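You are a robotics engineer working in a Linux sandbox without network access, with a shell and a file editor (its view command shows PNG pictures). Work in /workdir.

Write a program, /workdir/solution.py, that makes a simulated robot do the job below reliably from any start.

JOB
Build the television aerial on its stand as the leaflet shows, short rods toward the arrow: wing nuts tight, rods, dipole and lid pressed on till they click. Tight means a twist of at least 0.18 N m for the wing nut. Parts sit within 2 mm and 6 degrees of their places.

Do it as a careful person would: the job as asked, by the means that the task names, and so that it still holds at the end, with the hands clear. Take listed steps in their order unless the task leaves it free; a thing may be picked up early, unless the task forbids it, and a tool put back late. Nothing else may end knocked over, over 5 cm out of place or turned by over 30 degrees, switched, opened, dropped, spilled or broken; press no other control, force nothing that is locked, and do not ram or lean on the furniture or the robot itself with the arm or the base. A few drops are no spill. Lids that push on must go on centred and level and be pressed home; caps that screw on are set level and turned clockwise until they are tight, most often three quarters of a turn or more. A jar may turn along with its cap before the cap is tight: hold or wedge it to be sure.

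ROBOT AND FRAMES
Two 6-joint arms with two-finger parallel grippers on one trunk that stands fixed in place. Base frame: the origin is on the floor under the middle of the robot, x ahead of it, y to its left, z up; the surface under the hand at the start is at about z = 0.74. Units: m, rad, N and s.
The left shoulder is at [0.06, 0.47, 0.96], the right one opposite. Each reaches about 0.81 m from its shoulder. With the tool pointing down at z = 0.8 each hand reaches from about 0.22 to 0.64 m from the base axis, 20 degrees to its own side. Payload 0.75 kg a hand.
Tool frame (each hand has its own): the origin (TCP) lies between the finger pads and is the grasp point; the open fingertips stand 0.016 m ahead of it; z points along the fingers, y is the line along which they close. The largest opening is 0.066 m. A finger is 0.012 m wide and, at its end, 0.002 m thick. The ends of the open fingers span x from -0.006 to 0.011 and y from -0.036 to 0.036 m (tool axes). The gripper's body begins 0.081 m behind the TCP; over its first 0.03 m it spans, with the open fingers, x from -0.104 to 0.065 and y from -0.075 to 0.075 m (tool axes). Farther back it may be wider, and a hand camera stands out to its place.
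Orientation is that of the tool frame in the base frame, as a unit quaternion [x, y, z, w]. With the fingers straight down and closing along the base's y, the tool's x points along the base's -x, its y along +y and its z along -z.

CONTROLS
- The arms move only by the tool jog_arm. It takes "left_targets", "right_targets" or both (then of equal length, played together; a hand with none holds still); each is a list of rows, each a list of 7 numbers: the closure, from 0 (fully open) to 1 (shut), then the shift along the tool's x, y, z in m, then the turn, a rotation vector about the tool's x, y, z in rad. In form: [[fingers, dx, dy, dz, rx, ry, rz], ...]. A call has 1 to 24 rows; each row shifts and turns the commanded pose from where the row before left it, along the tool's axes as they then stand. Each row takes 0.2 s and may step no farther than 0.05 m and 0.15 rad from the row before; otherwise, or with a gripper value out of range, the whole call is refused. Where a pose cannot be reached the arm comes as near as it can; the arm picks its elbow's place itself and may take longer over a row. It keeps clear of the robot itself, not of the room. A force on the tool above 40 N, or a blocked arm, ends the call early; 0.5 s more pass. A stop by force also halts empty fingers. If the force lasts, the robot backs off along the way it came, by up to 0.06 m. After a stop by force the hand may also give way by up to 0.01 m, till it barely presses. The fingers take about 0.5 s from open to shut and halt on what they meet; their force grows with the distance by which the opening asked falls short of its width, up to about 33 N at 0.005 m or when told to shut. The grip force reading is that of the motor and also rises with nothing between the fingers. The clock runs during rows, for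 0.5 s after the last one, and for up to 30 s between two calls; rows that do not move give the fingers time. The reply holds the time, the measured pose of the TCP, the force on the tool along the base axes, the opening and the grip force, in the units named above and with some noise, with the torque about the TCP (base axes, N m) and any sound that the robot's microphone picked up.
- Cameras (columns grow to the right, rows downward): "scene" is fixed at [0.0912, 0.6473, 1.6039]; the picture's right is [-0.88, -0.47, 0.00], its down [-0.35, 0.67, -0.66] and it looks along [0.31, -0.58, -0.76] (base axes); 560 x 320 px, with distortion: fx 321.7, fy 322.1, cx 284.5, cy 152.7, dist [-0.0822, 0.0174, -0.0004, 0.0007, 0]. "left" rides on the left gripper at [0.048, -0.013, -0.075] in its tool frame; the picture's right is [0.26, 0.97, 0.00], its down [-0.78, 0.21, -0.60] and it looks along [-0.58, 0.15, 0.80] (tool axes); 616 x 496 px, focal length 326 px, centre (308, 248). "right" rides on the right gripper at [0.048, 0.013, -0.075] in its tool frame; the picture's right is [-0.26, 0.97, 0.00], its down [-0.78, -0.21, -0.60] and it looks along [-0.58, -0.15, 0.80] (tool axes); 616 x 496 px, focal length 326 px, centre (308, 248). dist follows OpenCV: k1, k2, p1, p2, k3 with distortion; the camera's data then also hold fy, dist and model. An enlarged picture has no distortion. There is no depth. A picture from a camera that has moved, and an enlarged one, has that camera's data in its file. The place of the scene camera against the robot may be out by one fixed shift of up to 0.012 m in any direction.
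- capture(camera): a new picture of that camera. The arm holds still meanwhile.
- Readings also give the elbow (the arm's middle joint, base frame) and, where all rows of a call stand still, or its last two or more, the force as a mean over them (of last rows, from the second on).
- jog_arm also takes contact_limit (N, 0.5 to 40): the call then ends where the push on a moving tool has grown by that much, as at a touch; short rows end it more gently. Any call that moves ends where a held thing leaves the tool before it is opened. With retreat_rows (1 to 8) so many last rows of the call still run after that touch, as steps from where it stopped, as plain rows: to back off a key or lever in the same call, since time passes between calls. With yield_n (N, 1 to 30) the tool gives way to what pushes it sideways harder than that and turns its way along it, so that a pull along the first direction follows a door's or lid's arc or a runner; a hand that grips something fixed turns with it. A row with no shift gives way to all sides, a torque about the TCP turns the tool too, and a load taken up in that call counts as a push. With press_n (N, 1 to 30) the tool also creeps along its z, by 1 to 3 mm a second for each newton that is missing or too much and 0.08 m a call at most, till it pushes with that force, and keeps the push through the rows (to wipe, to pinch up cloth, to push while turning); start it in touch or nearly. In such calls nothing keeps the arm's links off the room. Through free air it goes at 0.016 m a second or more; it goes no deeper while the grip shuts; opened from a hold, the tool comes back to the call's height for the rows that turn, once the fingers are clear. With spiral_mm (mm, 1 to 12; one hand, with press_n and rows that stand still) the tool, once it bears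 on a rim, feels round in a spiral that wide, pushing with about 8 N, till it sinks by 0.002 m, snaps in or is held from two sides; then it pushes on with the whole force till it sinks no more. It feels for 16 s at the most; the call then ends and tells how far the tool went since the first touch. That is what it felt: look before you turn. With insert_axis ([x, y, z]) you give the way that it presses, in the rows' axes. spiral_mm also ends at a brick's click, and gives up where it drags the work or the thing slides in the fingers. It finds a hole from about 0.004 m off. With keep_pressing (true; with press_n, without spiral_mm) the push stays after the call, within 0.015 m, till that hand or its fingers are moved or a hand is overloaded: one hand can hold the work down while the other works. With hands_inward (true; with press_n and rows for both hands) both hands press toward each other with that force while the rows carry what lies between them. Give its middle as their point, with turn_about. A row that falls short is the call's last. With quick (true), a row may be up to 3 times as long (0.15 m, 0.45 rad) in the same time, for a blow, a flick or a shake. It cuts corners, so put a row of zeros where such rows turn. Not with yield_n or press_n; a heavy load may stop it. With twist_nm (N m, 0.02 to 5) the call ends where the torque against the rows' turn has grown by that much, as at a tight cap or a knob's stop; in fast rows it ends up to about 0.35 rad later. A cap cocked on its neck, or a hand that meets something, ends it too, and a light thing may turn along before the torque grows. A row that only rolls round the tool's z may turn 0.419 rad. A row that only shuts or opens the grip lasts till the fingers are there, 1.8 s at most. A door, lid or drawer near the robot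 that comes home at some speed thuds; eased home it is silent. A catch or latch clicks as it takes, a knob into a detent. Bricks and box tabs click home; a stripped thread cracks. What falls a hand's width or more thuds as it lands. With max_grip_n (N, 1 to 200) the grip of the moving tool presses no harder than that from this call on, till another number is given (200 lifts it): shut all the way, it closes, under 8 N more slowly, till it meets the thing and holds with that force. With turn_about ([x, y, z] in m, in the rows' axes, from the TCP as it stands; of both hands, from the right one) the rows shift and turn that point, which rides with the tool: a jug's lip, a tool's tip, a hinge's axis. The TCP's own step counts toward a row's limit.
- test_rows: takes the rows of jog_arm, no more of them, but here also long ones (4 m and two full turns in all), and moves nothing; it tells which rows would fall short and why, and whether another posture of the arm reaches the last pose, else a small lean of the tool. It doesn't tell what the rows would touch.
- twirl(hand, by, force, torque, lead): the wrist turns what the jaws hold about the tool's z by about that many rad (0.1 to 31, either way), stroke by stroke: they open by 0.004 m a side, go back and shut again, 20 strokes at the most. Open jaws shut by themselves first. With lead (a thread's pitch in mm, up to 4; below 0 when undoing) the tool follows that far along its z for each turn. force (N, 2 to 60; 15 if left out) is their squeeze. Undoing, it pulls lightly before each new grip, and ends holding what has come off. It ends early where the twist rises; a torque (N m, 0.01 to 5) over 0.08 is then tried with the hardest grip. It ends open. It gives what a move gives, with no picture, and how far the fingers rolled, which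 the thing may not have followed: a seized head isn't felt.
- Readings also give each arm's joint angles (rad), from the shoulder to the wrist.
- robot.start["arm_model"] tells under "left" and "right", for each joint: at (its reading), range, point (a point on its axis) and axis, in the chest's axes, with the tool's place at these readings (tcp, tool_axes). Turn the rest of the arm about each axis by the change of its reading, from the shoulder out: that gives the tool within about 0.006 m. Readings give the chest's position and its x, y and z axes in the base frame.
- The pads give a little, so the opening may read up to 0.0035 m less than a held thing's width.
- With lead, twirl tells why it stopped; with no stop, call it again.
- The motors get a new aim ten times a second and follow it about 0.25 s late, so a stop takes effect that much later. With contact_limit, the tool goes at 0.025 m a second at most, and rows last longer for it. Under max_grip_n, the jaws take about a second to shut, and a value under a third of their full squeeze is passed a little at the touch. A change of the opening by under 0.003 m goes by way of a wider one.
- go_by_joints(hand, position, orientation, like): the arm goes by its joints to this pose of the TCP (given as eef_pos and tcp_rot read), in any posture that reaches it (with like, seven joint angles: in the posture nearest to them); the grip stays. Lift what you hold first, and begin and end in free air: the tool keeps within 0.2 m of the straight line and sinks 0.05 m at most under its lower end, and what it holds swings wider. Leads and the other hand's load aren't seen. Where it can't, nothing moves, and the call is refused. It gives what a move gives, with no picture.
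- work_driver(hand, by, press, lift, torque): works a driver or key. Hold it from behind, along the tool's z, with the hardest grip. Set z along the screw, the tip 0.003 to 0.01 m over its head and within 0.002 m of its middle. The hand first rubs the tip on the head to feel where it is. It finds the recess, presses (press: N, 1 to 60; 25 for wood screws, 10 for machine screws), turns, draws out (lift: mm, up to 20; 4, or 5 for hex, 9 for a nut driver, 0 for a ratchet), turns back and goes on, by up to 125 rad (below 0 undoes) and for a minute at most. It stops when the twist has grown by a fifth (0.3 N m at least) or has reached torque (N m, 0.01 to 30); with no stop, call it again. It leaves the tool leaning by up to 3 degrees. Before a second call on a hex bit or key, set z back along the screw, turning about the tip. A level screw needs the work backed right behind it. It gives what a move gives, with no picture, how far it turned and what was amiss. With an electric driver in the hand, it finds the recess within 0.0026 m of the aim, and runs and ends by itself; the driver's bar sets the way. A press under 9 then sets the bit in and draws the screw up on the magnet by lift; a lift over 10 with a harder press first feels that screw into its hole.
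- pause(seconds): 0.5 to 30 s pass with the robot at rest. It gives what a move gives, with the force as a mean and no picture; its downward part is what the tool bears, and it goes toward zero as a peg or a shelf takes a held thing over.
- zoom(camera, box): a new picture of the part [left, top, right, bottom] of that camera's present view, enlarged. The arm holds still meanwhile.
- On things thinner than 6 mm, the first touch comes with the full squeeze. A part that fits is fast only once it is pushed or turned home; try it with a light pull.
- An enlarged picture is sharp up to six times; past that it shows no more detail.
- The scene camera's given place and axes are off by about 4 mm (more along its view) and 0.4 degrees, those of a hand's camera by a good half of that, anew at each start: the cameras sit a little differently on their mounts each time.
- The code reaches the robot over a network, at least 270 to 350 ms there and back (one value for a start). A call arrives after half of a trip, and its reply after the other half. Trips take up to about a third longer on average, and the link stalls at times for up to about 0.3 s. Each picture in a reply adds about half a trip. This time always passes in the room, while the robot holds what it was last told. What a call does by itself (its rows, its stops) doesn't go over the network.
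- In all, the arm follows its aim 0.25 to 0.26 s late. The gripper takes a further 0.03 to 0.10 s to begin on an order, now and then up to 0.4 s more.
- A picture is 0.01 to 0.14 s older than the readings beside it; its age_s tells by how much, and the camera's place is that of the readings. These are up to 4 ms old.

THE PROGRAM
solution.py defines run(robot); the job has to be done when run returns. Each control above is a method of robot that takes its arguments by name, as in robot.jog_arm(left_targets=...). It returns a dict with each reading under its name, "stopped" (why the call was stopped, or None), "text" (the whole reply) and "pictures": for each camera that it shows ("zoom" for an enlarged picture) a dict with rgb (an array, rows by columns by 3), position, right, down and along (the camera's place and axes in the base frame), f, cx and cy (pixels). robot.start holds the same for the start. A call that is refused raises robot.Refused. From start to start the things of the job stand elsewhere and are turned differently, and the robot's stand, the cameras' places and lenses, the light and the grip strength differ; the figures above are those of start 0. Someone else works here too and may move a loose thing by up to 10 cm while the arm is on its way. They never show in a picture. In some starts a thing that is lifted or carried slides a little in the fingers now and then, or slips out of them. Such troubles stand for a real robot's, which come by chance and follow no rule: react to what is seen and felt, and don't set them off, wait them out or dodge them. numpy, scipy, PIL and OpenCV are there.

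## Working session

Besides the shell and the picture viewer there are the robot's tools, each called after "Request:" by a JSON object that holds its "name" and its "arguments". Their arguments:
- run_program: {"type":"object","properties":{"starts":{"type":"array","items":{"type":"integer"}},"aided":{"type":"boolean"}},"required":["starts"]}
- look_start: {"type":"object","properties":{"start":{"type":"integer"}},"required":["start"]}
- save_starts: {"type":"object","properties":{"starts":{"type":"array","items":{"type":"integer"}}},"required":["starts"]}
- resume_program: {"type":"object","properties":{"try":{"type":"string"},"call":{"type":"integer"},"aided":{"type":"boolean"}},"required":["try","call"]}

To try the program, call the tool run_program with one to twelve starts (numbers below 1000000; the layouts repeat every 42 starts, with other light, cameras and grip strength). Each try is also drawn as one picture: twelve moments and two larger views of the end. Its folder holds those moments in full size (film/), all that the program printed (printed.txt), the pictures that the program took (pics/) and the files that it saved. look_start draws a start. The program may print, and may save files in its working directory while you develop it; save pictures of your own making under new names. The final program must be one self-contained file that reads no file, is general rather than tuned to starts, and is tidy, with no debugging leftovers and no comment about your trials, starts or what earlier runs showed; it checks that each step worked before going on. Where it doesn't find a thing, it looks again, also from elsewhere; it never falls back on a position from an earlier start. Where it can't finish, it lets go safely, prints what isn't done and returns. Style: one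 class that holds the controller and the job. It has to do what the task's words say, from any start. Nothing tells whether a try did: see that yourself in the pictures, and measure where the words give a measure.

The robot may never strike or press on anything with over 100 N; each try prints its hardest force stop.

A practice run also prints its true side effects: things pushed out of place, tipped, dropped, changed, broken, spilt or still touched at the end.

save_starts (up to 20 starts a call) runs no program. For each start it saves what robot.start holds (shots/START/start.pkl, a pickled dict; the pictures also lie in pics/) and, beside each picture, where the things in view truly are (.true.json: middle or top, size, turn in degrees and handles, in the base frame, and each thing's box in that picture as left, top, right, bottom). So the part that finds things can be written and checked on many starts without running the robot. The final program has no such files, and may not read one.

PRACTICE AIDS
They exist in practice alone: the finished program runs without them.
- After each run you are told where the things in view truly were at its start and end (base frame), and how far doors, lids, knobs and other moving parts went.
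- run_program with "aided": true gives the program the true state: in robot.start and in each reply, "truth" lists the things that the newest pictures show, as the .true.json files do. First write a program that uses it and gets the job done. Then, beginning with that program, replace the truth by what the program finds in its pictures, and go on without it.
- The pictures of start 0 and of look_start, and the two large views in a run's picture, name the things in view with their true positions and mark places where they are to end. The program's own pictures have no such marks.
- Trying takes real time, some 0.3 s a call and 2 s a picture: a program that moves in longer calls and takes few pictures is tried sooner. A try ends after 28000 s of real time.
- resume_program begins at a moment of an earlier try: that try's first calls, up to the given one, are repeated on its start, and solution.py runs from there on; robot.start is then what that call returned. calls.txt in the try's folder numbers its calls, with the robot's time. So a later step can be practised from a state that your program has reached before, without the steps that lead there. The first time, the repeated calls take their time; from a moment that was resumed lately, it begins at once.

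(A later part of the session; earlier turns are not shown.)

```bash
cd /workdir; ls; ls src; wc -l src/*.py; ls runs | tail -20; cat src/t14.py
```

```text
dev
pics
runs
shots
solution.py
src
start0
stitch.py
tmp
a_base.py
b_prim.py
c_parts.py
d_vision.py
e_plan.py
e_spot.py
f_core.py
g_plan.py
h_move.py
h_seek.py
i_job.py
lib.py
mk.sh
resume.txt
sheet.py
t1.py
t10.py
t11.py
t12.py
t13.py
t14.py
t2.py
t3.py
t4.py
t5.py
t6.py
t7.py
t8.py
t9.py
tcommon.py
z_dev.py
   216 src/a_base.py
    86 src/b_prim.py
    84 src/c_parts.py
   197 src/d_vision.py
   246 src/e_plan.py
   168 src/e_spot.py
   284 src/f_core.py
   109 src/g_plan.py
   103 src/h_move.py
   192 src/h_seek.py
   256 src/i_job.py
  2016 src/lib.py
    16 src/sheet.py
    53 src/t1.py
    11 src/t10.py
    14 src/t11.py
    15 src/t12.py
    29 src/t13.py
    26 src/t14.py
    12 src/t2.py
    27 src/t3.py
    12 src/t4.py
    13 src/t5.py
    46 src/t6.py
    46 src/t7.py
    31 src/t8.py
    17 src/t9.py
    69 src/tcommon.py
    75 src/z_dev.py
  4469 total
026_start0
026_start1
026_start10
026_start12
026_start13
026_start14
026_start16
026_start19
026_start2
026_start6
026_start7
026_start9
027_start2
027_start6
028_start1
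028_start2
028_start3
029_start2
030_start2
030_start6
def fine(b, hand, poses, free):
    T, q = b.pose(hand), b.q[hand]
    W = np.diag([1, 1, 1 if 1 in free else 0.01, 0.01, 0.01, 0.1]) @ adjoint(inv(frame(T[:3, :3]))) @ adjoint(shift(*PAD))
    J = (W @ jacobian(hand, q))[:, free]
    path = np.tile(q, (len(poses), 1))
    path[:, free] += np.linalg.lstsq(J, W @ np.array([offset(T, U) for U in poses]).T, rcond=None)[0].T
    return path
def run(robot):
    b = begin(robot); rng = np.random.default_rng(1); hand = 'left'
    try:
      for place, R in (((0.46, 0.115, 0.96), tool_axes(1.5)), ((0.51, 0.02, 0.96), rz(-0.75) @ ry(-0.35) @ DOWN @ rz(0.5)), ((0.46, 0.36, 0.96), tool_axes(0.))):
        G = frame(R, place); b.travel(hand, b.joints_for(hand, lifted(G, 0.03)), 0.02); log('POSE', b.q[hand])
        err = lambda U: (move(b.pose(hand), PAD) - move(U, PAD)) * 1e3
        for trial in range(6):
            b.glide(hand, lifted(G, 0.03)); b.glide(hand, lifted(G, 0.008)); out = [f'coarse {err(lifted(G, 0.008)).round(1)}']
            if trial % 2:
                b.call('jog_arm', **b.rows(hand, [b.aim[hand] - b.play[hand] * [1, 0, 1, 0, 0, 0]])); out.append(f'centred {err(lifted(G, 0.008)).round(1)}')
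            for k, (z, free) in enumerate(((0.005, [1, 3, 4, 5]), (0.005, [3, 4, 5]), (0.001, [1, 3, 4, 5]), (0.001, [3, 4, 5]), (0.001, [3, 4, 5]), (-0.003, [1, 3, 4, 5]))):
                U = shift(*(0.0015 * rz(rng.uniform(0, 6.3))[:, 0] * (k == 4))) @ lifted(G, z)
                q0 = b.q[hand].copy(); path = fine(b, hand, [U], free); b.follow(hand, path)
                out.append(f'{"down" if 1 in free else "side"} {err(U).round(1)}')
                print_dq = ((path[-1] - q0) * 1e3).round(1), ((b.q[hand] - path[-1]) * 1e3).round(1)
                with open('dq.txt', 'a') as f: print(trial % 2, k, *print_dq, ((b.q[hand] - b.aim[hand]) * 1e3).round(1), file=f)
            log(*out, 'tilt', mm(offset(G, b.pose(hand)))[3:])
    except Exception:
        log(traceback.format_exc()); print(traceback.format_exc()[-400:])
```

```bash
cd /workdir; for d in runs/030_start*; do echo == $d; cat $d/log.txt | head -80; done
```

```text
== runs/030_start2
[0] travel left 18 spare 0 [30. 30.]
[1] POSE [ 0.73  0.71  0.75 -0.    1.69  2.22]
[9] coarse [0.1 0.3 0.9] down [-0.4  0.9  2.4] side [0.5 0.2 1.5] down [-0.2 -0.   0.6] side [ 0.2 -0.6  0.1] side [-1.2 -0.3  0.5] down [-0.2  0.5 -0.4] tilt [-1.3 -0.7 -0.1]
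[18] coarse [-0.9  0.3 -0.9] centred [-0.9  0.3 -0.9] down [1.  0.  1.3] side [0.1 0.2 0.8] down [0.1 0.2 4.8] side [-0.2  0.1  1.8] side [ 1.  -0.7 -0.1] down [-0.6 -0.3  1.3] tilt [-0.8 -0.6 -0. ]
[26] coarse [-0.6  0.4  0.8] down [-1.   0.5 -3.1] side [-0.5 -0.1 -1.8] down [-0.5 -0.1  2.2] side [-0.5 -0.1  2.2] side [ 1.1 -1.   0.4] down [0.7 0.1 4.3] tilt [-0.1 -0.8  0.1]
[35] coarse [ 0.6 -0.6  2.1] centred [ 1.  -1.2  3.5] down [0.3 0.2 3.6] side [-0.8  0.8  0.3] down [-0.4 -0.7  2.3] side [-0.1  0.   0.4] side [0.8 0.6 0.4] down [-0.7  0.3  0.6] tilt [-1.2 -0.7  0.1]
[43] coarse [-1.7  1.4 -1.4] down [-1.2  0.7  0.5] side [-0.4 -0.1 -0.8] down [0.2 0.3 0.8] side [ 1.  -0.5  0.5] side [-0.8 -0.2 -0.6] down [-0.5  0.1  1.2] tilt [-0.1 -0.5 -0.1]
[52] coarse [ 1.4 -0.1 -3.4] centred [ 1.4 -0.1 -3.4] down [ 1.4 -0.1 -0.4] side [-0.7  0.3 -1.2] down [-1.4  0.4  2.3] side [-1.3  0.2  1.8] side [ 0.9 -0.   1.8] down [-0.2 -1.2  3. ] tilt [-0.9 -0.   0.1]
[52] Traceback (most recent call last):
  File "solution.py", line 2028, in run
    G = frame(R, place); b.travel(hand, b.joints_for(hand, lifted(G, 0.03)), 0.02); log('POSE', b.q[hand])
                         ~~~~~~~~^^^^^^^^^^^^^^^^^^^^^^^^^^^^^^^^^^^^^^^^^^^^^^^^^
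  File "solution.py", line 1444, in travel
    raise RuntimeError('the place is out of reach')
RuntimeError: the place is out of reach

== runs/030_start6
[0] travel left 16 spare 0 [30. 30.]
[1] POSE [0.72 0.71 0.74 0.   1.7  2.23]
[9] coarse [-0.4 -0.3 -0.1] down [-0.2  0.3  2.9] side [-0.   0.3 -0. ] down [ 0.3 -0.3  3.5] side [-0.5  0.3  0.9] side [-0.6 -0.3 -0.5] down [-0.   1.5  0.5] tilt [-1.  -1.1  0.1]
[18] coarse [ 0.4 -0.1  0.1] centred [ 0.4 -0.3  1.9] down [-0.   0.4  2.3] side [-0.7  0.2 -1.4] down [0.  0.5 0.2] side [ 1.  -0.3 -0.2] side [ 0.6 -1.1 -0.4] down [ 0.4 -0.6  2.5] tilt [-0.7 -0.4  0.1]
[26] coarse [ 0.4 -0.4  4.4] down [-0.4  1.1  2.9] side [-0.4  0.5 -1.8] down [-0.2 -0.5  1.6] side [ 0.3 -0.2  1.3] side [-1.1 -0.8  0.5] down [ 0.5 -0.   2.9] tilt [-0.5 -0.8  0.1]
[35] coarse [ 0.  -0.3 -1. ] centred [-0.1 -0.4 -0.6] down [ 0.9 -0.5  1.7] side [-0.1 -0.3  1. ] down [-0.9  0.3  1.8] side [-0.1  0.9 -0.6] side [ 0.4 -1.2 -0.7] down [-0.3 -0.9  2.2] tilt [-0.5 -0.6  0.1]
[43] coarse [0.8 0.9 2.4] down [0. 0. 2.] side [0. 0. 2.] down [-0.1 -0.1 -0.1] side [-0.3  0.  -1. ] side [ 0.2  0.8 -2.5] down [-0.4  0.6  0.8] tilt [-1.1 -0.6  0.1]
[52] coarse [-1.3 -0.1 -0.8] centred [-1.4 -0.   0.5] down [ 0.6 -0.4  0.2] side [-0.2  0.3 -0.9] down [-0.   0.3  0.5] side [-0.   0.3  0.5] side [ 1.  -0.5 -0.9] down [ 0.2 -1.1  3. ] tilt [-0.4 -0.2  0.1]
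[52] Traceback (most recent call last):
  File "solution.py", line 2028, in run
    G = frame(R, place); b.travel(hand, b.joints_for(hand, lifted(G, 0.03)), 0.02); log('POSE', b.q[hand])
                         ~~~~~~~~^^^^^^^^^^^^^^^^^^^^^^^^^^^^^^^^^^^^^^^^^^^^^^^^^
  File "solution.py", line 1444, in travel
    raise RuntimeError('the place is out of reach')
RuntimeError: the place is out of reach
```

```bash
cd /workdir; cat runs/030_start2/dq.txt; cat src/a_base.py
```

```text
0 0 [ 0.   7.3  0.   1.3 -0.4 -3.5] [-1.  -6.4  3.4  0.4  1.  -4. ] [ -0.6 -12.8  10.3  -0.2  -5.6  -1.7]
0 1 [ 0.   0.   0.   2.1 -4.1  3.1] [-0.   5.2 -6.3 -2.3  4.8  3.9] [-0.5 -7.5  3.8 -2.5 -0.7 -2.6]
0 2 [ 0.  10.3  0.   2.3  0.8 -3.9] [ 1.4  1.8 -5.1 -2.8  5.5  0.3] [ 0.9 -6.  -1.  -5.3  1.8  2.5]
0 3 [ 0.   0.   0.  -0.9 -0.8  1. ] [ 0.3  1.  -0.2  1.  -2.5 -0.9] [ 1.2 -5.2 -1.1 -2.5  1.2 -1.5]
0 4 [ 0.   0.   0.  -4.8  9.   1.1] [-0.2  0.9 -2.7  5.2  6.1 -1.1] [ 1.  -4.3 -3.9  3.1  2.5 -3.1]
0 5 [  0.    8.3   0.   -1.7 -10.4   1. ] [-1.1  4.6 -7.   1.5  8.8  1.1] [ -0.    0.1 -10.7   4.6  17.4  -2. ]
1 0 [ 0.   3.9  0.  -1.5 -4.2  2.3] [ -1.2  -6.3   7.   -0.3 -10.   -0.5] [-0.2 -7.4  2.9 -1.   0.1 -2.4]
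1 1 [ 0.   0.   0.   3.3  3.5 -0.5] [-0.2  0.3  1.  -0.5 -0.6  0.5] [-0.4 -6.8  3.3 -4.6 -6.2 -0.1]
1 2 [ 0.   8.9  0.   0.9 -0.6 -0.6] [ 0.  -8.9  0.  -0.9  0.6  0.6] [ -0.5 -16.2   3.6  -5.5  -3.3   1.5]
1 3 [ 0.   0.   0.   0.9 -0.3 -0.6] [ 0.2  5.5  0.2 -0.1  0.8  0.8] [ -0.2 -10.9   4.3  -5.6  -2.    2.6]
1 4 [ 0.   0.   0.   4.7 -6.1 -0.4] [ -0.5  12.1 -15.3   0.7   8.4   0.2] [ -0.9   1.2 -11.1  -4.9   8.7   2.7]
1 5 [ 0.   7.2  0.  -4.5 10.2 -0.9] [ 0.  -2.2 -0.1  2.7  1.4  0.8] [ -0.9  -0.9 -11.5   0.8   4.2   3.5]
0 0 [ 0.   7.   0.  -0.4 -3.3  0.9] [  0.3  -7.9  24.5   0.4 -18.1  -0.7] [-3.2 -3.1  1.1 -0.9 -0.2 -0.8]
0 1 [ 0.   0.   0.  -1.2 -5.   1.1] [ 0.2  0.2 -4.7  1.5  6.1 -1. ] [-3.  -2.6 -4.   0.5  6.1 -1.8]
0 2 [ 0.   4.   0.  -2.  -1.8  1.1] [ 0.  -4.   0.   2.   1.8 -1.1] [-3.  -6.7 -4.5  2.5  8.1 -3. ]
0 3 [ 0.   0.   0.  -2.  -1.6  1.1] [ 0.   0.   0.   2.   1.6 -1.1] [-3.1 -6.7 -4.3  4.6  9.7 -4.2]
0 4 [ 0.   0.   0.  -9.1 -1.6  1. ] [ 0.6  7.7 -8.1 -1.6  0.4 -0.8] [ -2.5   0.7 -11.9   2.9   9.8  -5. ]
0 5 [0.  8.2 0.  7.3 6.6 1.4] [-0.2 -7.3 -1.3 -2.1 -0.7 -1.5] [ -2.6  -6.5 -13.6  -2.2   3.3  -6.4]
1 0 [ 0.  12.   0.  -0.9  7.1 -3.1] [-0.4 -5.4 -2.4 -0.6  1.9  1.9] [ -1.1 -10.   -6.7  -2.   -3.    3.1]
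1 1 [ 0.   0.   0.   1.6  0.4 -2.2] [ 0.6  5.9  0.7 -2.   4.3 -2.1] [-0.4 -3.9 -6.3 -6.7  1.4  1.1]
1 2 [ 0.   7.9  0.   0.4 -5.4  2.6] [-1.  -5.3  1.9  6.2 -2.5 -2. ] [-1.5 -9.2 -4.6 -0.5  4.9 -5.8]
1 3 [ 0.   0.   0.  -3.7  0.9  1.1] [-0.1  0.8  4.8  0.6 -3.9  5.8] [-1.6 -8.3  0.1  3.1 -2.5 -0.1]
1 4 [ 0.   0.   0.   3.8  5.  -5.8] [-0.1 -0.3  0.4 -4.2 -1.3 -1.3] [-1.8 -8.6  0.5 -4.  -5.4  3.3]
1 5 [ 0.   8.2  0.   0.1 -5.2  1.1] [ 0.1 -1.2  0.3  0.7  3.  -1. ] [ -1.6 -10.    1.1  -3.4   3.4  -1.2]
0 0 [  0.    3.1   0.   -0.2 -10.3   1.9] [ 0.  -4.9  7.1  1.  -0.1  5.2] [-1.6 -5.9 -5.  -0.2  8.7  1.9]
0 1 [ 0.   0.   0.  -1.1 -6.6 -5.2] [ 0.1  0.6  3.3  1.2 -2.1 -3.7] [-1.4 -5.3 -1.8  1.   6.6  3.1]
0 2 [ 0.   5.9  0.  -1.5 -1.3  3.8] [-0.2 -1.8  0.6 -1.1 -0.3  1.4] [-1.5 -7.1 -1.1 -0.1  6.4 -0.3]
0 3 [ 0.   0.   0.   1.6 -0.2 -1.5] [-0.1  0.7 -0.2 -1.2 -5.  -2.4] [-1.5 -6.4 -1.5 -4.3  1.5  2.3]
0 4 [ 0.   0.   0.  -5.6  6.3  2.2] [ 0.6  4.  -3.4  1.9  5.2  3.7] [-0.8 -2.3 -5.1  0.6  0.9  1.2]
0 5 [ 0.   6.3  0.   3.6 -3.6 -3. ] [ 0.7 -1.4 -1.4 -0.6  3.7  1.6] [-0.2 -4.1 -6.3 -3.  10.5  7.6]
1 0 [ 0.  -0.8  0.   3.8  5.3  2.3] [ 0.   0.8  0.  -3.8 -5.3 -2.3] [ -1.4  23.4 -13.7  -5.4  -2.3  -4.8]
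1 1 [0.  0.  0.  3.8 5.3 2.3] [ 1.   0.6  1.8 -1.4  1.7  7.3] [ -0.5  23.8 -11.7  -6.8  -0.6   2.4]
1 2 [ 0.   5.1  0.  -1.  -3.7 -6.5] [ 0.6 -5.9  2.9  1.3  3.8  1.2] [ 0.2 -2.  -9.  -3.5  9.3  8.3]
1 3 [ 0.   0.   0.  -2.9 -6.3 -0.6] [ 0.2  1.4 -0.8  2.8  5.8 -2.4] [ 0.5 -0.7 -9.5 -0.7 15.   6. ]
1 4 [ 0.   0.   0.   3.6 -4.2  2.8] [-0.2  0.3 -0.5 -2.3 -2.8 -2.3] [ 0.2 -0.6 -9.7 -5.9 12.  -1. ]
1 5 [ 0.  10.7  0.  -4.2  1.9  1.9] [-0.2 -7.1  3.   5.1 -5.6 -1.9] [ 0.1 -7.8 -6.6  2.2  0.4 -2.9]
"""Builds the television aerial on its stand, in the order of the leaflet.

The parts are found in the hand cameras' pictures by fitting their edges. One Kalman filter keeps the poses of all
parts together with the errors of both arms, so that each picture also tells where the hand truly is.
"""
import itertools
import math
from types import SimpleNamespace as Rec

import cv2
import numpy as np
from scipy.spatial import cKDTree
from scipy.spatial.transform import Rotation

# ---------------------------------------------------------------- frames
MM, DEG = 1e-3, np.pi / 180
UP = np.array([0.0, 0.0, 1.0])
DOWN = np.diag([-1.0, 1.0, -1.0])


def rx(a):
    c, s = math.cos(a), math.sin(a)
    return np.array([[1, 0, 0], [0, c, -s], [0, s, c]])


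def ry(a):
    c, s = math.cos(a), math.sin(a)
    return np.array([[c, 0, s], [0, 1, 0], [-s, 0, c]])


def rz(a):
    c, s = math.cos(a), math.sin(a)
    return np.array([[c, -s, 0], [s, c, 0], [0, 0, 1]])


def turn(vector):
    return cv2.Rodrigues(np.array(vector, float))[0]


def rotvec(R):
    v = np.array([R[2, 1] - R[1, 2], R[0, 2] - R[2, 0], R[1, 0] - R[0, 1]]) / 2
    s, c = math.sqrt(v @ v), (R[0, 0] + R[1, 1] + R[2, 2] - 1) / 2
    if c < -0.9:
        return Rotation.from_matrix(R).as_rotvec()
    return v * (math.atan2(s, c) / s) if s > 1e-12 else v


def frame(R=None, p=(0, 0, 0)):
    T = np.eye(4)
    if R is not None:
        T[:3, :3] = R
    T[:3, 3] = p
    return T


def shift(x=0.0, y=0.0, z=0.0):
    return frame(None, (x, y, z))


def inv(T):
    return frame(T[:3, :3].T, -T[:3, :3].T @ T[:3, 3])


def norm(v):
    return float(np.linalg.norm(v))


def unit(v):
    return np.asarray(v, float) / norm(v)


def move(T, points):
    return points @ T[:3, :3].T + T[:3, 3]


def nudge(T, x):
    """T after a shift x[:3] and a turn x[3:] in its own axes."""
    return T @ frame(turn(x[3:]), x[:3])


def offset(T, U):
    """The nudge that takes T to U."""
    D = inv(T) @ U
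    return np.concatenate([D[:3, 3], rotvec(D[:3, :3])])


def adjoint(T):
    """Carries a nudge of a frame over to the frame that lies at T in it."""
    R, (x, y, z) = T[:3, :3].T, T[:3, 3]
    A = np.zeros((6, 6))
    A[:3, :3] = A[3:, 3:] = R
    A[:3, 3:] = R @ np.array([[0, z, -y], [-z, 0, x], [y, -x, 0]])
    return A


def spread(*values):
    """Six standard deviations from mm and degrees."""
    return np.array(values, float) * [MM, MM, MM, DEG, DEG, DEG]


def heading(T):
    return math.atan2(T[1, 0] - T[0, 1], T[0, 0] + T[1, 1])


def tilt(T):
    return math.acos(min(1.0, max(-1.0, T[2, 2])))


def wrap(angle, period=2 * np.pi):
    return (angle + period / 2) % period - period / 2


def tool_axes(yaw, pitch=0.0, roll=0.0):
    """Fingers down and closing along y, then leaned about that line (pitch), across it (roll) and turned."""
    return rz(yaw) @ rx(roll) @ ry(-pitch) @ DOWN


def lifted(T, height):
    return shift(z=height) @ T


def backed(T, distance):
    return T @ shift(z=-distance)


def turned(T, vector, point):
    """T turned about a point, both in the base frame."""
    R = turn(vector)
    return frame(R, point - R @ point) @ T


# ---------------------------------------------------------------- the arms
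HANDS = ('left', 'right')
OTHER = {'left': 'right', 'right': 'left'}
SIDE = {'left': 1.0, 'right': -1.0}
SHOULDER = {hand: np.array([0.06, 0.47 * side, 0.96]) for hand, side in SIDE.items()}
LOWEST = np.array([-3.0, -1.75, 0.40, -3.0, 0.25, -2.98])
HIGHEST = np.array([3.0, 1.22, 3.0, 3.0, 2.14, 2.98])
LINKS = ((0, 0, 0), (0, 0, 0), (0.0595, 0, 0.3), (0, 0, 0.2), (0, 0, 0.1), (0, 0, 0.1998))
MASSES = (0.0, 0.8, 0.35, 0.4, 0.1, 0.6)
MASS_PLACES = np.array([(0, 0, 0), (0.02, 0, 0.2), (0, 0, 0.1), (0, 0, 0.05), (0, 0, 0.05), (0, 0, -0.075)])
OPENING = 0.066
PAD = np.array([3.5, 0, 12]) * MM


def links(hand, q):
    """The frame of each link in the base frame, the tool's last, and the joints' axes."""
    T, frames, axes = frame(None, SHOULDER[hand]), [], []
    for i, link in enumerate(LINKS):
        rolls = i in (0, 3, 5)
        T = T @ frame(rz(-SIDE[hand] * q[i]) if rolls else ry(q[i]), link)
        frames.append(T)
        axes.append(-SIDE[hand] * T[:3, 2] if rolls else T[:3, 1])
    return np.array(frames), np.array(axes)


def forward(hand, q):
    return links(hand, q)[0][-1]


def jacobian(hand, q):
    """The tool's nudge for a turn of each joint."""
    frames, axes = links(hand, q)
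    R = frames[-1, :3, :3]
    return np.hstack([np.cross(axes, frames[-1, :3, 3] - frames[:, :3, 3]) @ R, axes @ R]).T


def gravity_load(hand, q):
    frames, axes = links(hand, q)
    places = np.einsum('kij,kj->ki', frames[:, :3, :3], MASS_PLACES) + frames[:, :3, 3]
    moments = [(np.array(MASSES[i:]) @ (places[i:] - frames[i, :3, 3])) for i in range(6)]
    return (np.cross(moments, -9.8 * UP) * axes).sum(1)


def within_range(q, margin):
    return (q >= LOWEST + margin).all() and (q <= HIGHEST - margin).all()


def inverse(hand, T, margin=0.0):
    """Joint angles with the elbow up for a tool pose, or None."""
    x, y, z = T[:3, 3] - 0.1998 * T[:3, 2] - SHOULDER[hand]
    upper, bend = math.hypot(0.0595, 0.3), math.atan2(0.0595, 0.3)
    cosine = (x * x + y * y + z * z - upper ** 2 - 0.09) / (0.6 * upper)
    if abs(cosine) > 1:
        return None
    waist, elbow = math.atan2(y, x), math.acos(cosine)
    shoulder = math.atan2(math.hypot(x, y), z) - math.atan2(0.3 * math.sin(elbow), upper + 0.3 * cosine) - bend
    M, s = (rz(waist) @ ry(shoulder + elbow + bend)).T @ T[:3, :3], -SIDE[hand]
    q = np.array([s * waist, shoulder, elbow + bend, s * math.atan2(M[1, 2], M[0, 2]), tilt(M), s * math.atan2(M[2, 1], -M[2, 0])])
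    return q if within_range(q, margin) else None


def read_pose(reply, hand):
    return frame(Rotation.from_quat(reply[hand + '_tcp_rot']).as_matrix(), reply[hand + '_eef_pos'])


def joints_at(hand, q, T):
    """The joint angles near q that give the tool pose T."""
    for _ in range(2):
        q = q + np.linalg.lstsq(jacobian(hand, q), offset(forward(hand, q), T), rcond=1e-3)[0]
    return q


def read_joints(reply, hand):
    """Joint angles from the coarse joint readings, made finer by the tool's pose."""
    q = np.delete(np.array(reply[hand + '_joint angles'], float), 2)
    weight = 1 / np.array([1e-4, 1e-4, 1e-4, 8e-4, 8e-4, 8e-4])
    J = jacobian(hand, q) * weight[:, None]
    return q + np.linalg.solve(J.T @ J + np.eye(6) / 8e-4 ** 2, J.T @ (weight * offset(forward(hand, q), read_pose(reply, hand))))


def camera_pose(picture):
    u, _, v = np.linalg.svd(np.array([picture['right'], picture['down'], picture['along']], float).T)
    return frame(u @ v, picture['position'])
```

```bash
cd /workdir; cat src/f_core.py
```

```text
# ---------------------------------------------------------------- the controller and the job
JOINT_ERRORS = np.array([[0.014, 0.016, 0.02, 0.028, 0.034, 0.034], [0, 0.0015, 0.003, 0.02, 0.02, 0], [0.003] * 6, [0.003] * 6])
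WOBBLE = spread(0.8, 0.8, 0.8, 0.18, 0.18, 0.12)
FIT_NOISE = spread(0.12, 0.12, 0.12, 0.1, 0.1, 0.1)
MAT_NOISE = spread(3, 5, 4, 0.5, 0.5, 0.4)
SAG = np.array([0, 0.025, 0.004, 0, 0.002, 0])
PLAY = np.array([0.0024, 0.019, 0.006, 0.0015, 0.003, 0.0024])
STIFFNESS = np.array([300.0, 530, 300, 100, 130, 30])


class AerialBuilder:
    def __init__(self, robot):
        self.robot, self.reply = robot, robot.start
        self.q = {hand: read_joints(robot.start, hand) for hand in HANDS}
        self.aim = {hand: self.q[hand].copy() for hand in HANDS}
        self.play = {hand: np.zeros(6) for hand in HANDS}
        self.closure, self.grip = dict.fromkeys(HANDS, 0.0), dict.fromkeys(HANDS)
        self.lens = {hand: inv(read_pose(robot.start, hand)) @ camera_pose(robot.start['pictures'][hand]) for hand in HANDS}
        self.nodes, self.P = {}, np.zeros((0, 0))
        self.steps, self.mounted, self.transfers, self.lost_at = list(LEAFLET), [], 0, None
        self.add('mat', None, shift(0.48, 0, MAT), spread(50, 80, 0.3, 0.03, 0.03, 0.5))
        for hand in HANDS:
            self.add(hand + ' base', None, frame(None, SHOULDER[hand]), spread(3, 3, 3, 0.35, 0.35, 0.2))
            self.add(hand + ' arm', hand + ' base', None, JOINT_ERRORS.ravel() + 1e-9, hand=hand, errors=np.zeros((4, 6)))
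            self.add(hand + ' wrist', hand + ' arm', np.eye(4), spread(1.2, 1.2, 1.2, 0.3, 0.3, 0.5))
            self.add(hand, hand + ' wrist', np.eye(4), WOBBLE)
            self.add(hand + ' camera', hand, self.lens[hand], spread(1.7, 1.7, 3.2, 0.25, 0.25, 0.25))
            self.find_fingers(hand, make_view(robot.start['pictures'][hand]))

    # ---- the filter: a tree of frames with one covariance
    def add(self, name, parent, T, deviations, **more):
        """Enters a frame, or starts it anew, at T in its parent."""
        size, count = len(self.P), len(deviations)
        at = self.nodes[name].at if name in self.nodes else slice(size, size + count)
        if at.stop > size:
            self.P = np.pad(self.P, (0, count))
        self.P[at], self.P[:, at] = 0, 0
        self.P[at, at] = np.diag(np.square(deviations))
        kept = vars(self.nodes[name]) if name in self.nodes else {'kind': None}
        self.nodes[name] = Rec(**{**kept, 'parent': parent, 'T': T, 'at': at, **more})

    def joint_errors(self, hand, q):
        terms = np.array([np.ones(6), gravity_load(hand, q), np.sin(q), np.cos(q)])
        return (terms * self.nodes[hand + ' arm'].errors).sum(0), terms

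    def chain(self, name):
        """A frame's pose in the base frame, and how each entry of the state nudges it."""
        if name is None:
            return np.eye(4), np.zeros((6, len(self.P)))
        node = self.nodes[name]
        T, J = self.chain(node.parent)
        step, own = node.T, np.eye(6)
        if step is None:
            errors, terms = self.joint_errors(node.hand, self.q[node.hand])
            q = self.q[node.hand] + errors
            step = shift(*-SHOULDER[node.hand]) @ forward(node.hand, q)
            own = np.tile(jacobian(node.hand, q), 4) * terms.ravel()
        J = adjoint(step) @ J
        J[:, node.at] += own
        return T @ step, J

    def pose(self, name):
        node = self.nodes[name]
        if node.T is None:
            return self.chain(name)[0]
        return node.T if node.parent is None else self.pose(node.parent) @ node.T

    def relative(self, name, base):
        (T, J), (B, K) = self.chain(name), self.chain(base)
        D = inv(B) @ T
        return D, J - adjoint(D) @ K

    def doubt(self, name, base=None):
        J = self.relative(name, base)[1]
        return np.sqrt(np.diag(J @ self.P @ J.T))

    def update(self, J, H, pull):
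        """Takes in a measurement of the nudge J, given by its information H and information vector."""
        gain = self.P @ J.T @ np.linalg.inv(np.eye(len(H)) + H @ J @ self.P @ J.T)
        change = gain @ pull
        self.P -= gain @ H @ J @ self.P
        self.P = (self.P + self.P.T) / 2
        for node in self.nodes.values():
            if node.T is None:
                node.errors = node.errors + change[node.at].reshape(4, 6)
            else:
                node.T = nudge(node.T, change[node.at])

    def absorb(self, J, cover, found, noise=FIT_NOISE):
        damp = np.linalg.inv(np.eye(6) + found.H @ np.diag(noise ** 2))
        self.update(J, damp @ found.H, damp @ (found.H + np.linalg.inv(cover)) @ found.away)

    def tie(self, name, base, T, deviations):
        """Takes in that a frame lies at T in another, within deviations along T's axes."""
        D, J = self.relative(name, base)
        H = np.diag(1 / np.square(deviations))
        self.update(J, H, H @ offset(D, T))

    def loosen(self, name, deviations):
        at = self.nodes[name].at
        self.P[at, at] += np.diag(np.square(deviations))

    def attach(self, name, parent):
        node = self.nodes[name]
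        node.T, J = self.relative(name, parent)
        node.parent = parent
        self.P[node.at] = J @ self.P
        self.P[:, node.at] = self.P @ J.T

    def note_joints(self, hand, q):
        """Follows the arm to q; what the model of its errors leaves over fades along the way."""
        node, kept = self.nodes[hand], np.exp(-norm(q - self.q[hand]) / 0.8 - 0.01)
        self.q[hand], node.T = q, nudge(np.eye(4), kept * offset(np.eye(4), node.T))
        self.P[node.at] *= kept
        self.P[:, node.at] *= kept
        self.loosen(hand, WOBBLE * np.sqrt(1 - kept ** 2))

    def joints_for(self, hand, T, margin=0.0):
        """The joint readings at which the tool truly is at T, or None."""
        tool = self.nodes[hand + ' wrist'].T @ self.nodes[hand].T
        q = inverse(hand, shift(*SHOULDER[hand]) @ inv(self.nodes[hand + ' base'].T) @ T @ inv(tool), -0.12)
        if q is not None:
            q = q - self.joint_errors(hand, q - self.nodes[hand + ' arm'].errors[0])[0]
        return q if q is not None and within_range(q, margin) else None

    # ---- looking
    def width(self, hand):
        return float(self.reply[hand + '_gripper_width'])

    def find_fingers(self, hand, view):
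        """Measures the camera's place on the hand by the edges of the fingers."""
        both = assemble([p for s in (-1, 1) for p in finger_shape(s, 500 * self.width(hand))])
        C, J = self.relative(hand, hand + ' camera')
        cover = J @ self.P @ J.T
        found = search(view, both, C, cover)
        if found and found.score > 0.2:
            self.absorb(J, cover, found)

    def picture(self, hand, point=None, half=None):
        """A new view of the hand's camera; with a point (base frame), enlarged to half that far around it."""
        if point is None:
            picture = self.robot.capture(camera=hand)['pictures'][hand]
        else:
            whole = make_view(self.robot.start['pictures'][hand])
            p = move(inv(self.pose(hand + ' camera')), point)
            reach = np.clip(whole.f * half / p[2] / whole.size[1], 1 / 11, 0.5) * whole.size
            middle = np.clip(project(whole, p), reach, whole.size - reach)
            picture = self.robot.zoom(camera=hand, box=[int(v) for v in (*(middle - reach), *(middle + reach))])['pictures']['zoom']
        self.note_joints(hand, joints_at(hand, self.q[hand], camera_pose(picture) @ inv(self.lens[hand])))
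        return self.view_of(hand, picture)

    def view_of(self, hand, picture):
        view, eye = make_view(picture), inv(self.nodes[hand + ' camera'].T)
        view.hand, view.camera = hand, hand + ' camera'
        view.q, view.width = self.q[hand].copy(), self.width(hand)  # dev
        view.fingers = [(FINGERS[s], eye @ shift(y=s * self.width(hand) / 2)) for s in (-1, 1)]
        return view

    def blockers(self, view, name=None):
        """All but the named part that may stand in the way of a view."""
        eye = inv(self.pose(view.camera))
        return view.fingers + [(SHAPES[kind], eye @ T) for other, (kind, T) in self.layout().items() if other != name]

    def match(self, view, name, slack=np.zeros(6), tries=4):
        """The best fit of a part in a view, given what is known of its place and some more slack; or None."""
        C, J = self.relative(name, view.camera)
        noise = FIT_NOISE * max(1.0, norm(C[:3, 3]) / 0.13)
        cover = J @ self.P @ J.T + np.diag(noise ** 2 + slack ** 2)
        found = search(view, SHAPES[self.nodes[name].kind], C, cover, self.blockers(view, name), tries)
        self.trace_fit(view, name, found, found is not None and found.score >= 0.25 and found.odd < 45, slack.any())  # dev
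        if found is None or found.score < 0.25 or found.odd > 45:
            return None
        found.J, found.cover, found.noise = J, cover, noise
        return found

    def locate(self, view, name, slack=None, tries=4):
        """Takes in the fit of a part in a view. With slack, a clearly better fit farther away wins. Returns the fit or None."""
        found = self.match(view, name, tries=tries)
        if slack is not None:
            other = self.match(view, name, slack, 8)
            if other and (not found or other.score > 1.12 * found.score):
                self.loosen(name, slack)
                found = other
        if found:
            self.absorb(found.J, found.cover, found, found.noise)
        return found

    # ---- moving
    def call(self, control, **arguments):
        self.reply = getattr(self.robot, control)(**arguments)
        for hand in HANDS:
            q = read_joints(self.reply, hand)
            if norm(q - self.q[hand]) > 0.003:
                self.note_joints(hand, q)
            if self.reply['stopped'] and 'now the measured one' in self.reply['stopped'] and hand + '_targets' in arguments:
                self.aim[hand] = q
        return self.reply

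    def command(self, hand, aim):
        """Notes a new aim of the motors, and how far it takes up the play that friction leaves each joint."""
        self.play[hand] = np.clip(self.play[hand] + aim - self.aim[hand], -PLAY, PLAY)
        self.aim[hand] = np.array(aim)

    def rows(self, hand, aims, closure=None):
        """Rows for jog_arm that take the commanded joints through the given ones."""
        if closure is not None:
            self.closure[hand] = float(np.clip(closure, 0, 1))
        rows, T = [], forward(hand, self.aim[hand])
        for q in aims:
            step = offset(T, forward(hand, q)).round(4)
            rows.append([self.closure[hand], *step.tolist()])
            T = nudge(T, step)
            self.command(hand, joints_at(hand, np.array(q), T))
        return {hand + '_targets': rows}

    def aims_along(self, hand, path):
        """What to command so that the joints follow a path in spite of their friction."""
        aims, aim, play, last = [], self.aim[hand], self.play[hand], self.q[hand]
        for q in path:
            take_up = (np.sign(q - last) * PLAY - play) * np.minimum(np.abs(q - last) / 0.0015, 1)
            if abs(take_up[1]) > 0.012:
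                aims.append(aim + 0.8 * take_up)
            aim, play, last = aim + take_up + q - last, play + take_up, q
            aims.append(aim)
        return aims

    def line(self, hand, goal, pace):
        """Joint readings along the straight line from the tool's true pose to the goal."""
        start = self.pose(hand)
        way = offset(start, goal)
        count = int(np.ceil(max(norm(way[:3]) / pace, norm(way[3:]) / 0.08, 1e-6)))
        return self.through(hand, [nudge(start, way * (k + 1) / count) for k in range(count)])

    def through(self, hand, poses, slight=0.014):
        """Joint readings for true poses of the tool.

        The shoulder has the most friction: where it would turn only slightly, the other joints stand in for it."""
        path = [self.joints_for(hand, T, -0.04) for T in poses]
        if any(q is None for q in path):
            raise RuntimeError('the place is out of reach')
        if np.abs(np.array(path)[:, 1] - self.q[hand][1]).max() < slight:
            for q in path:
                J = np.diag([1, 1, 1, 0.01, 0.01, 0.01]) @ adjoint(shift(*PAD)) @ jacobian(hand, q)
                q += np.insert(np.linalg.lstsq(np.delete(J, 1, 1), J[:, 1], rcond=None)[0], 1, -1) * (q[1] - self.q[hand][1])
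        return path

    def follow(self, hand, path, closure=None, **options):
        """Takes the joints along a path; False if the move was stopped."""
        aims = self.aims_along(hand, path)
        for k in range(0, len(aims), 24):
            if self.call('jog_arm', **self.rows(hand, aims[k:k + 24], closure), **options)['stopped']:
                return False
        return True

    def glide(self, hand, goal, pace=0.012, closure=None, **options):
        """Moves the tool straight to its goal, pace metres a row."""
        return self.follow(hand, self.line(hand, goal, pace), closure, **options)

    def set_fingers(self, hand, width, **options):
        self.call('jog_arm', **self.rows(hand, [self.aim[hand]], 1 - width / OPENING), **options)

    def settle(self, hand, goal, tolerance=0.0005):
        """Corrects what the last move left over sideways, without rising."""
        for _ in range(3):
            error = move(goal, PAD) - move(self.pose(hand), PAD)
            log('   settle', (error * 1e3).round(1), mm(offset(self.pose(hand), goal))[3:])  # dev
            if norm(error[:2]) < tolerance:
                return
            self.glide(hand, lifted(goal, -max(error[2], 0)))

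    def wiggle(self, hand, radius, sink):
        """Takes the fingertips once round a small circle while they sink."""
        T, angles = self.pose(hand), np.linspace(0, 2 * np.pi, 8)
        steps = [(radius * np.cos(a), radius * np.sin(a), -sink * min(1, (k + 1) / 3)) for k, a in enumerate(angles)] + [(0, 0, -sink)]
        return self.follow(hand, self.through(hand, [shift(*step) @ T for step in steps], np.inf))

    def push(self, hand, force):
        """Makes the motors press down harder by that force, so that the tool does not slide sideways."""
        aim, pressure = self.aim[hand], jacobian(hand, self.q[hand])[:3].T @ (self.pose(hand)[2, :3] * -force) / STIFFNESS
        return self.call('jog_arm', **self.rows(hand, [aim + pressure / 2, aim + pressure]))

    def relax(self, hand, closure=None):
        """Takes the aim of the motors back to where the arm is."""
        self.call('jog_arm', **self.rows(hand, [(self.aim[hand] + self.q[hand] - SAG) / 2, self.q[hand] - SAG], closure))
```

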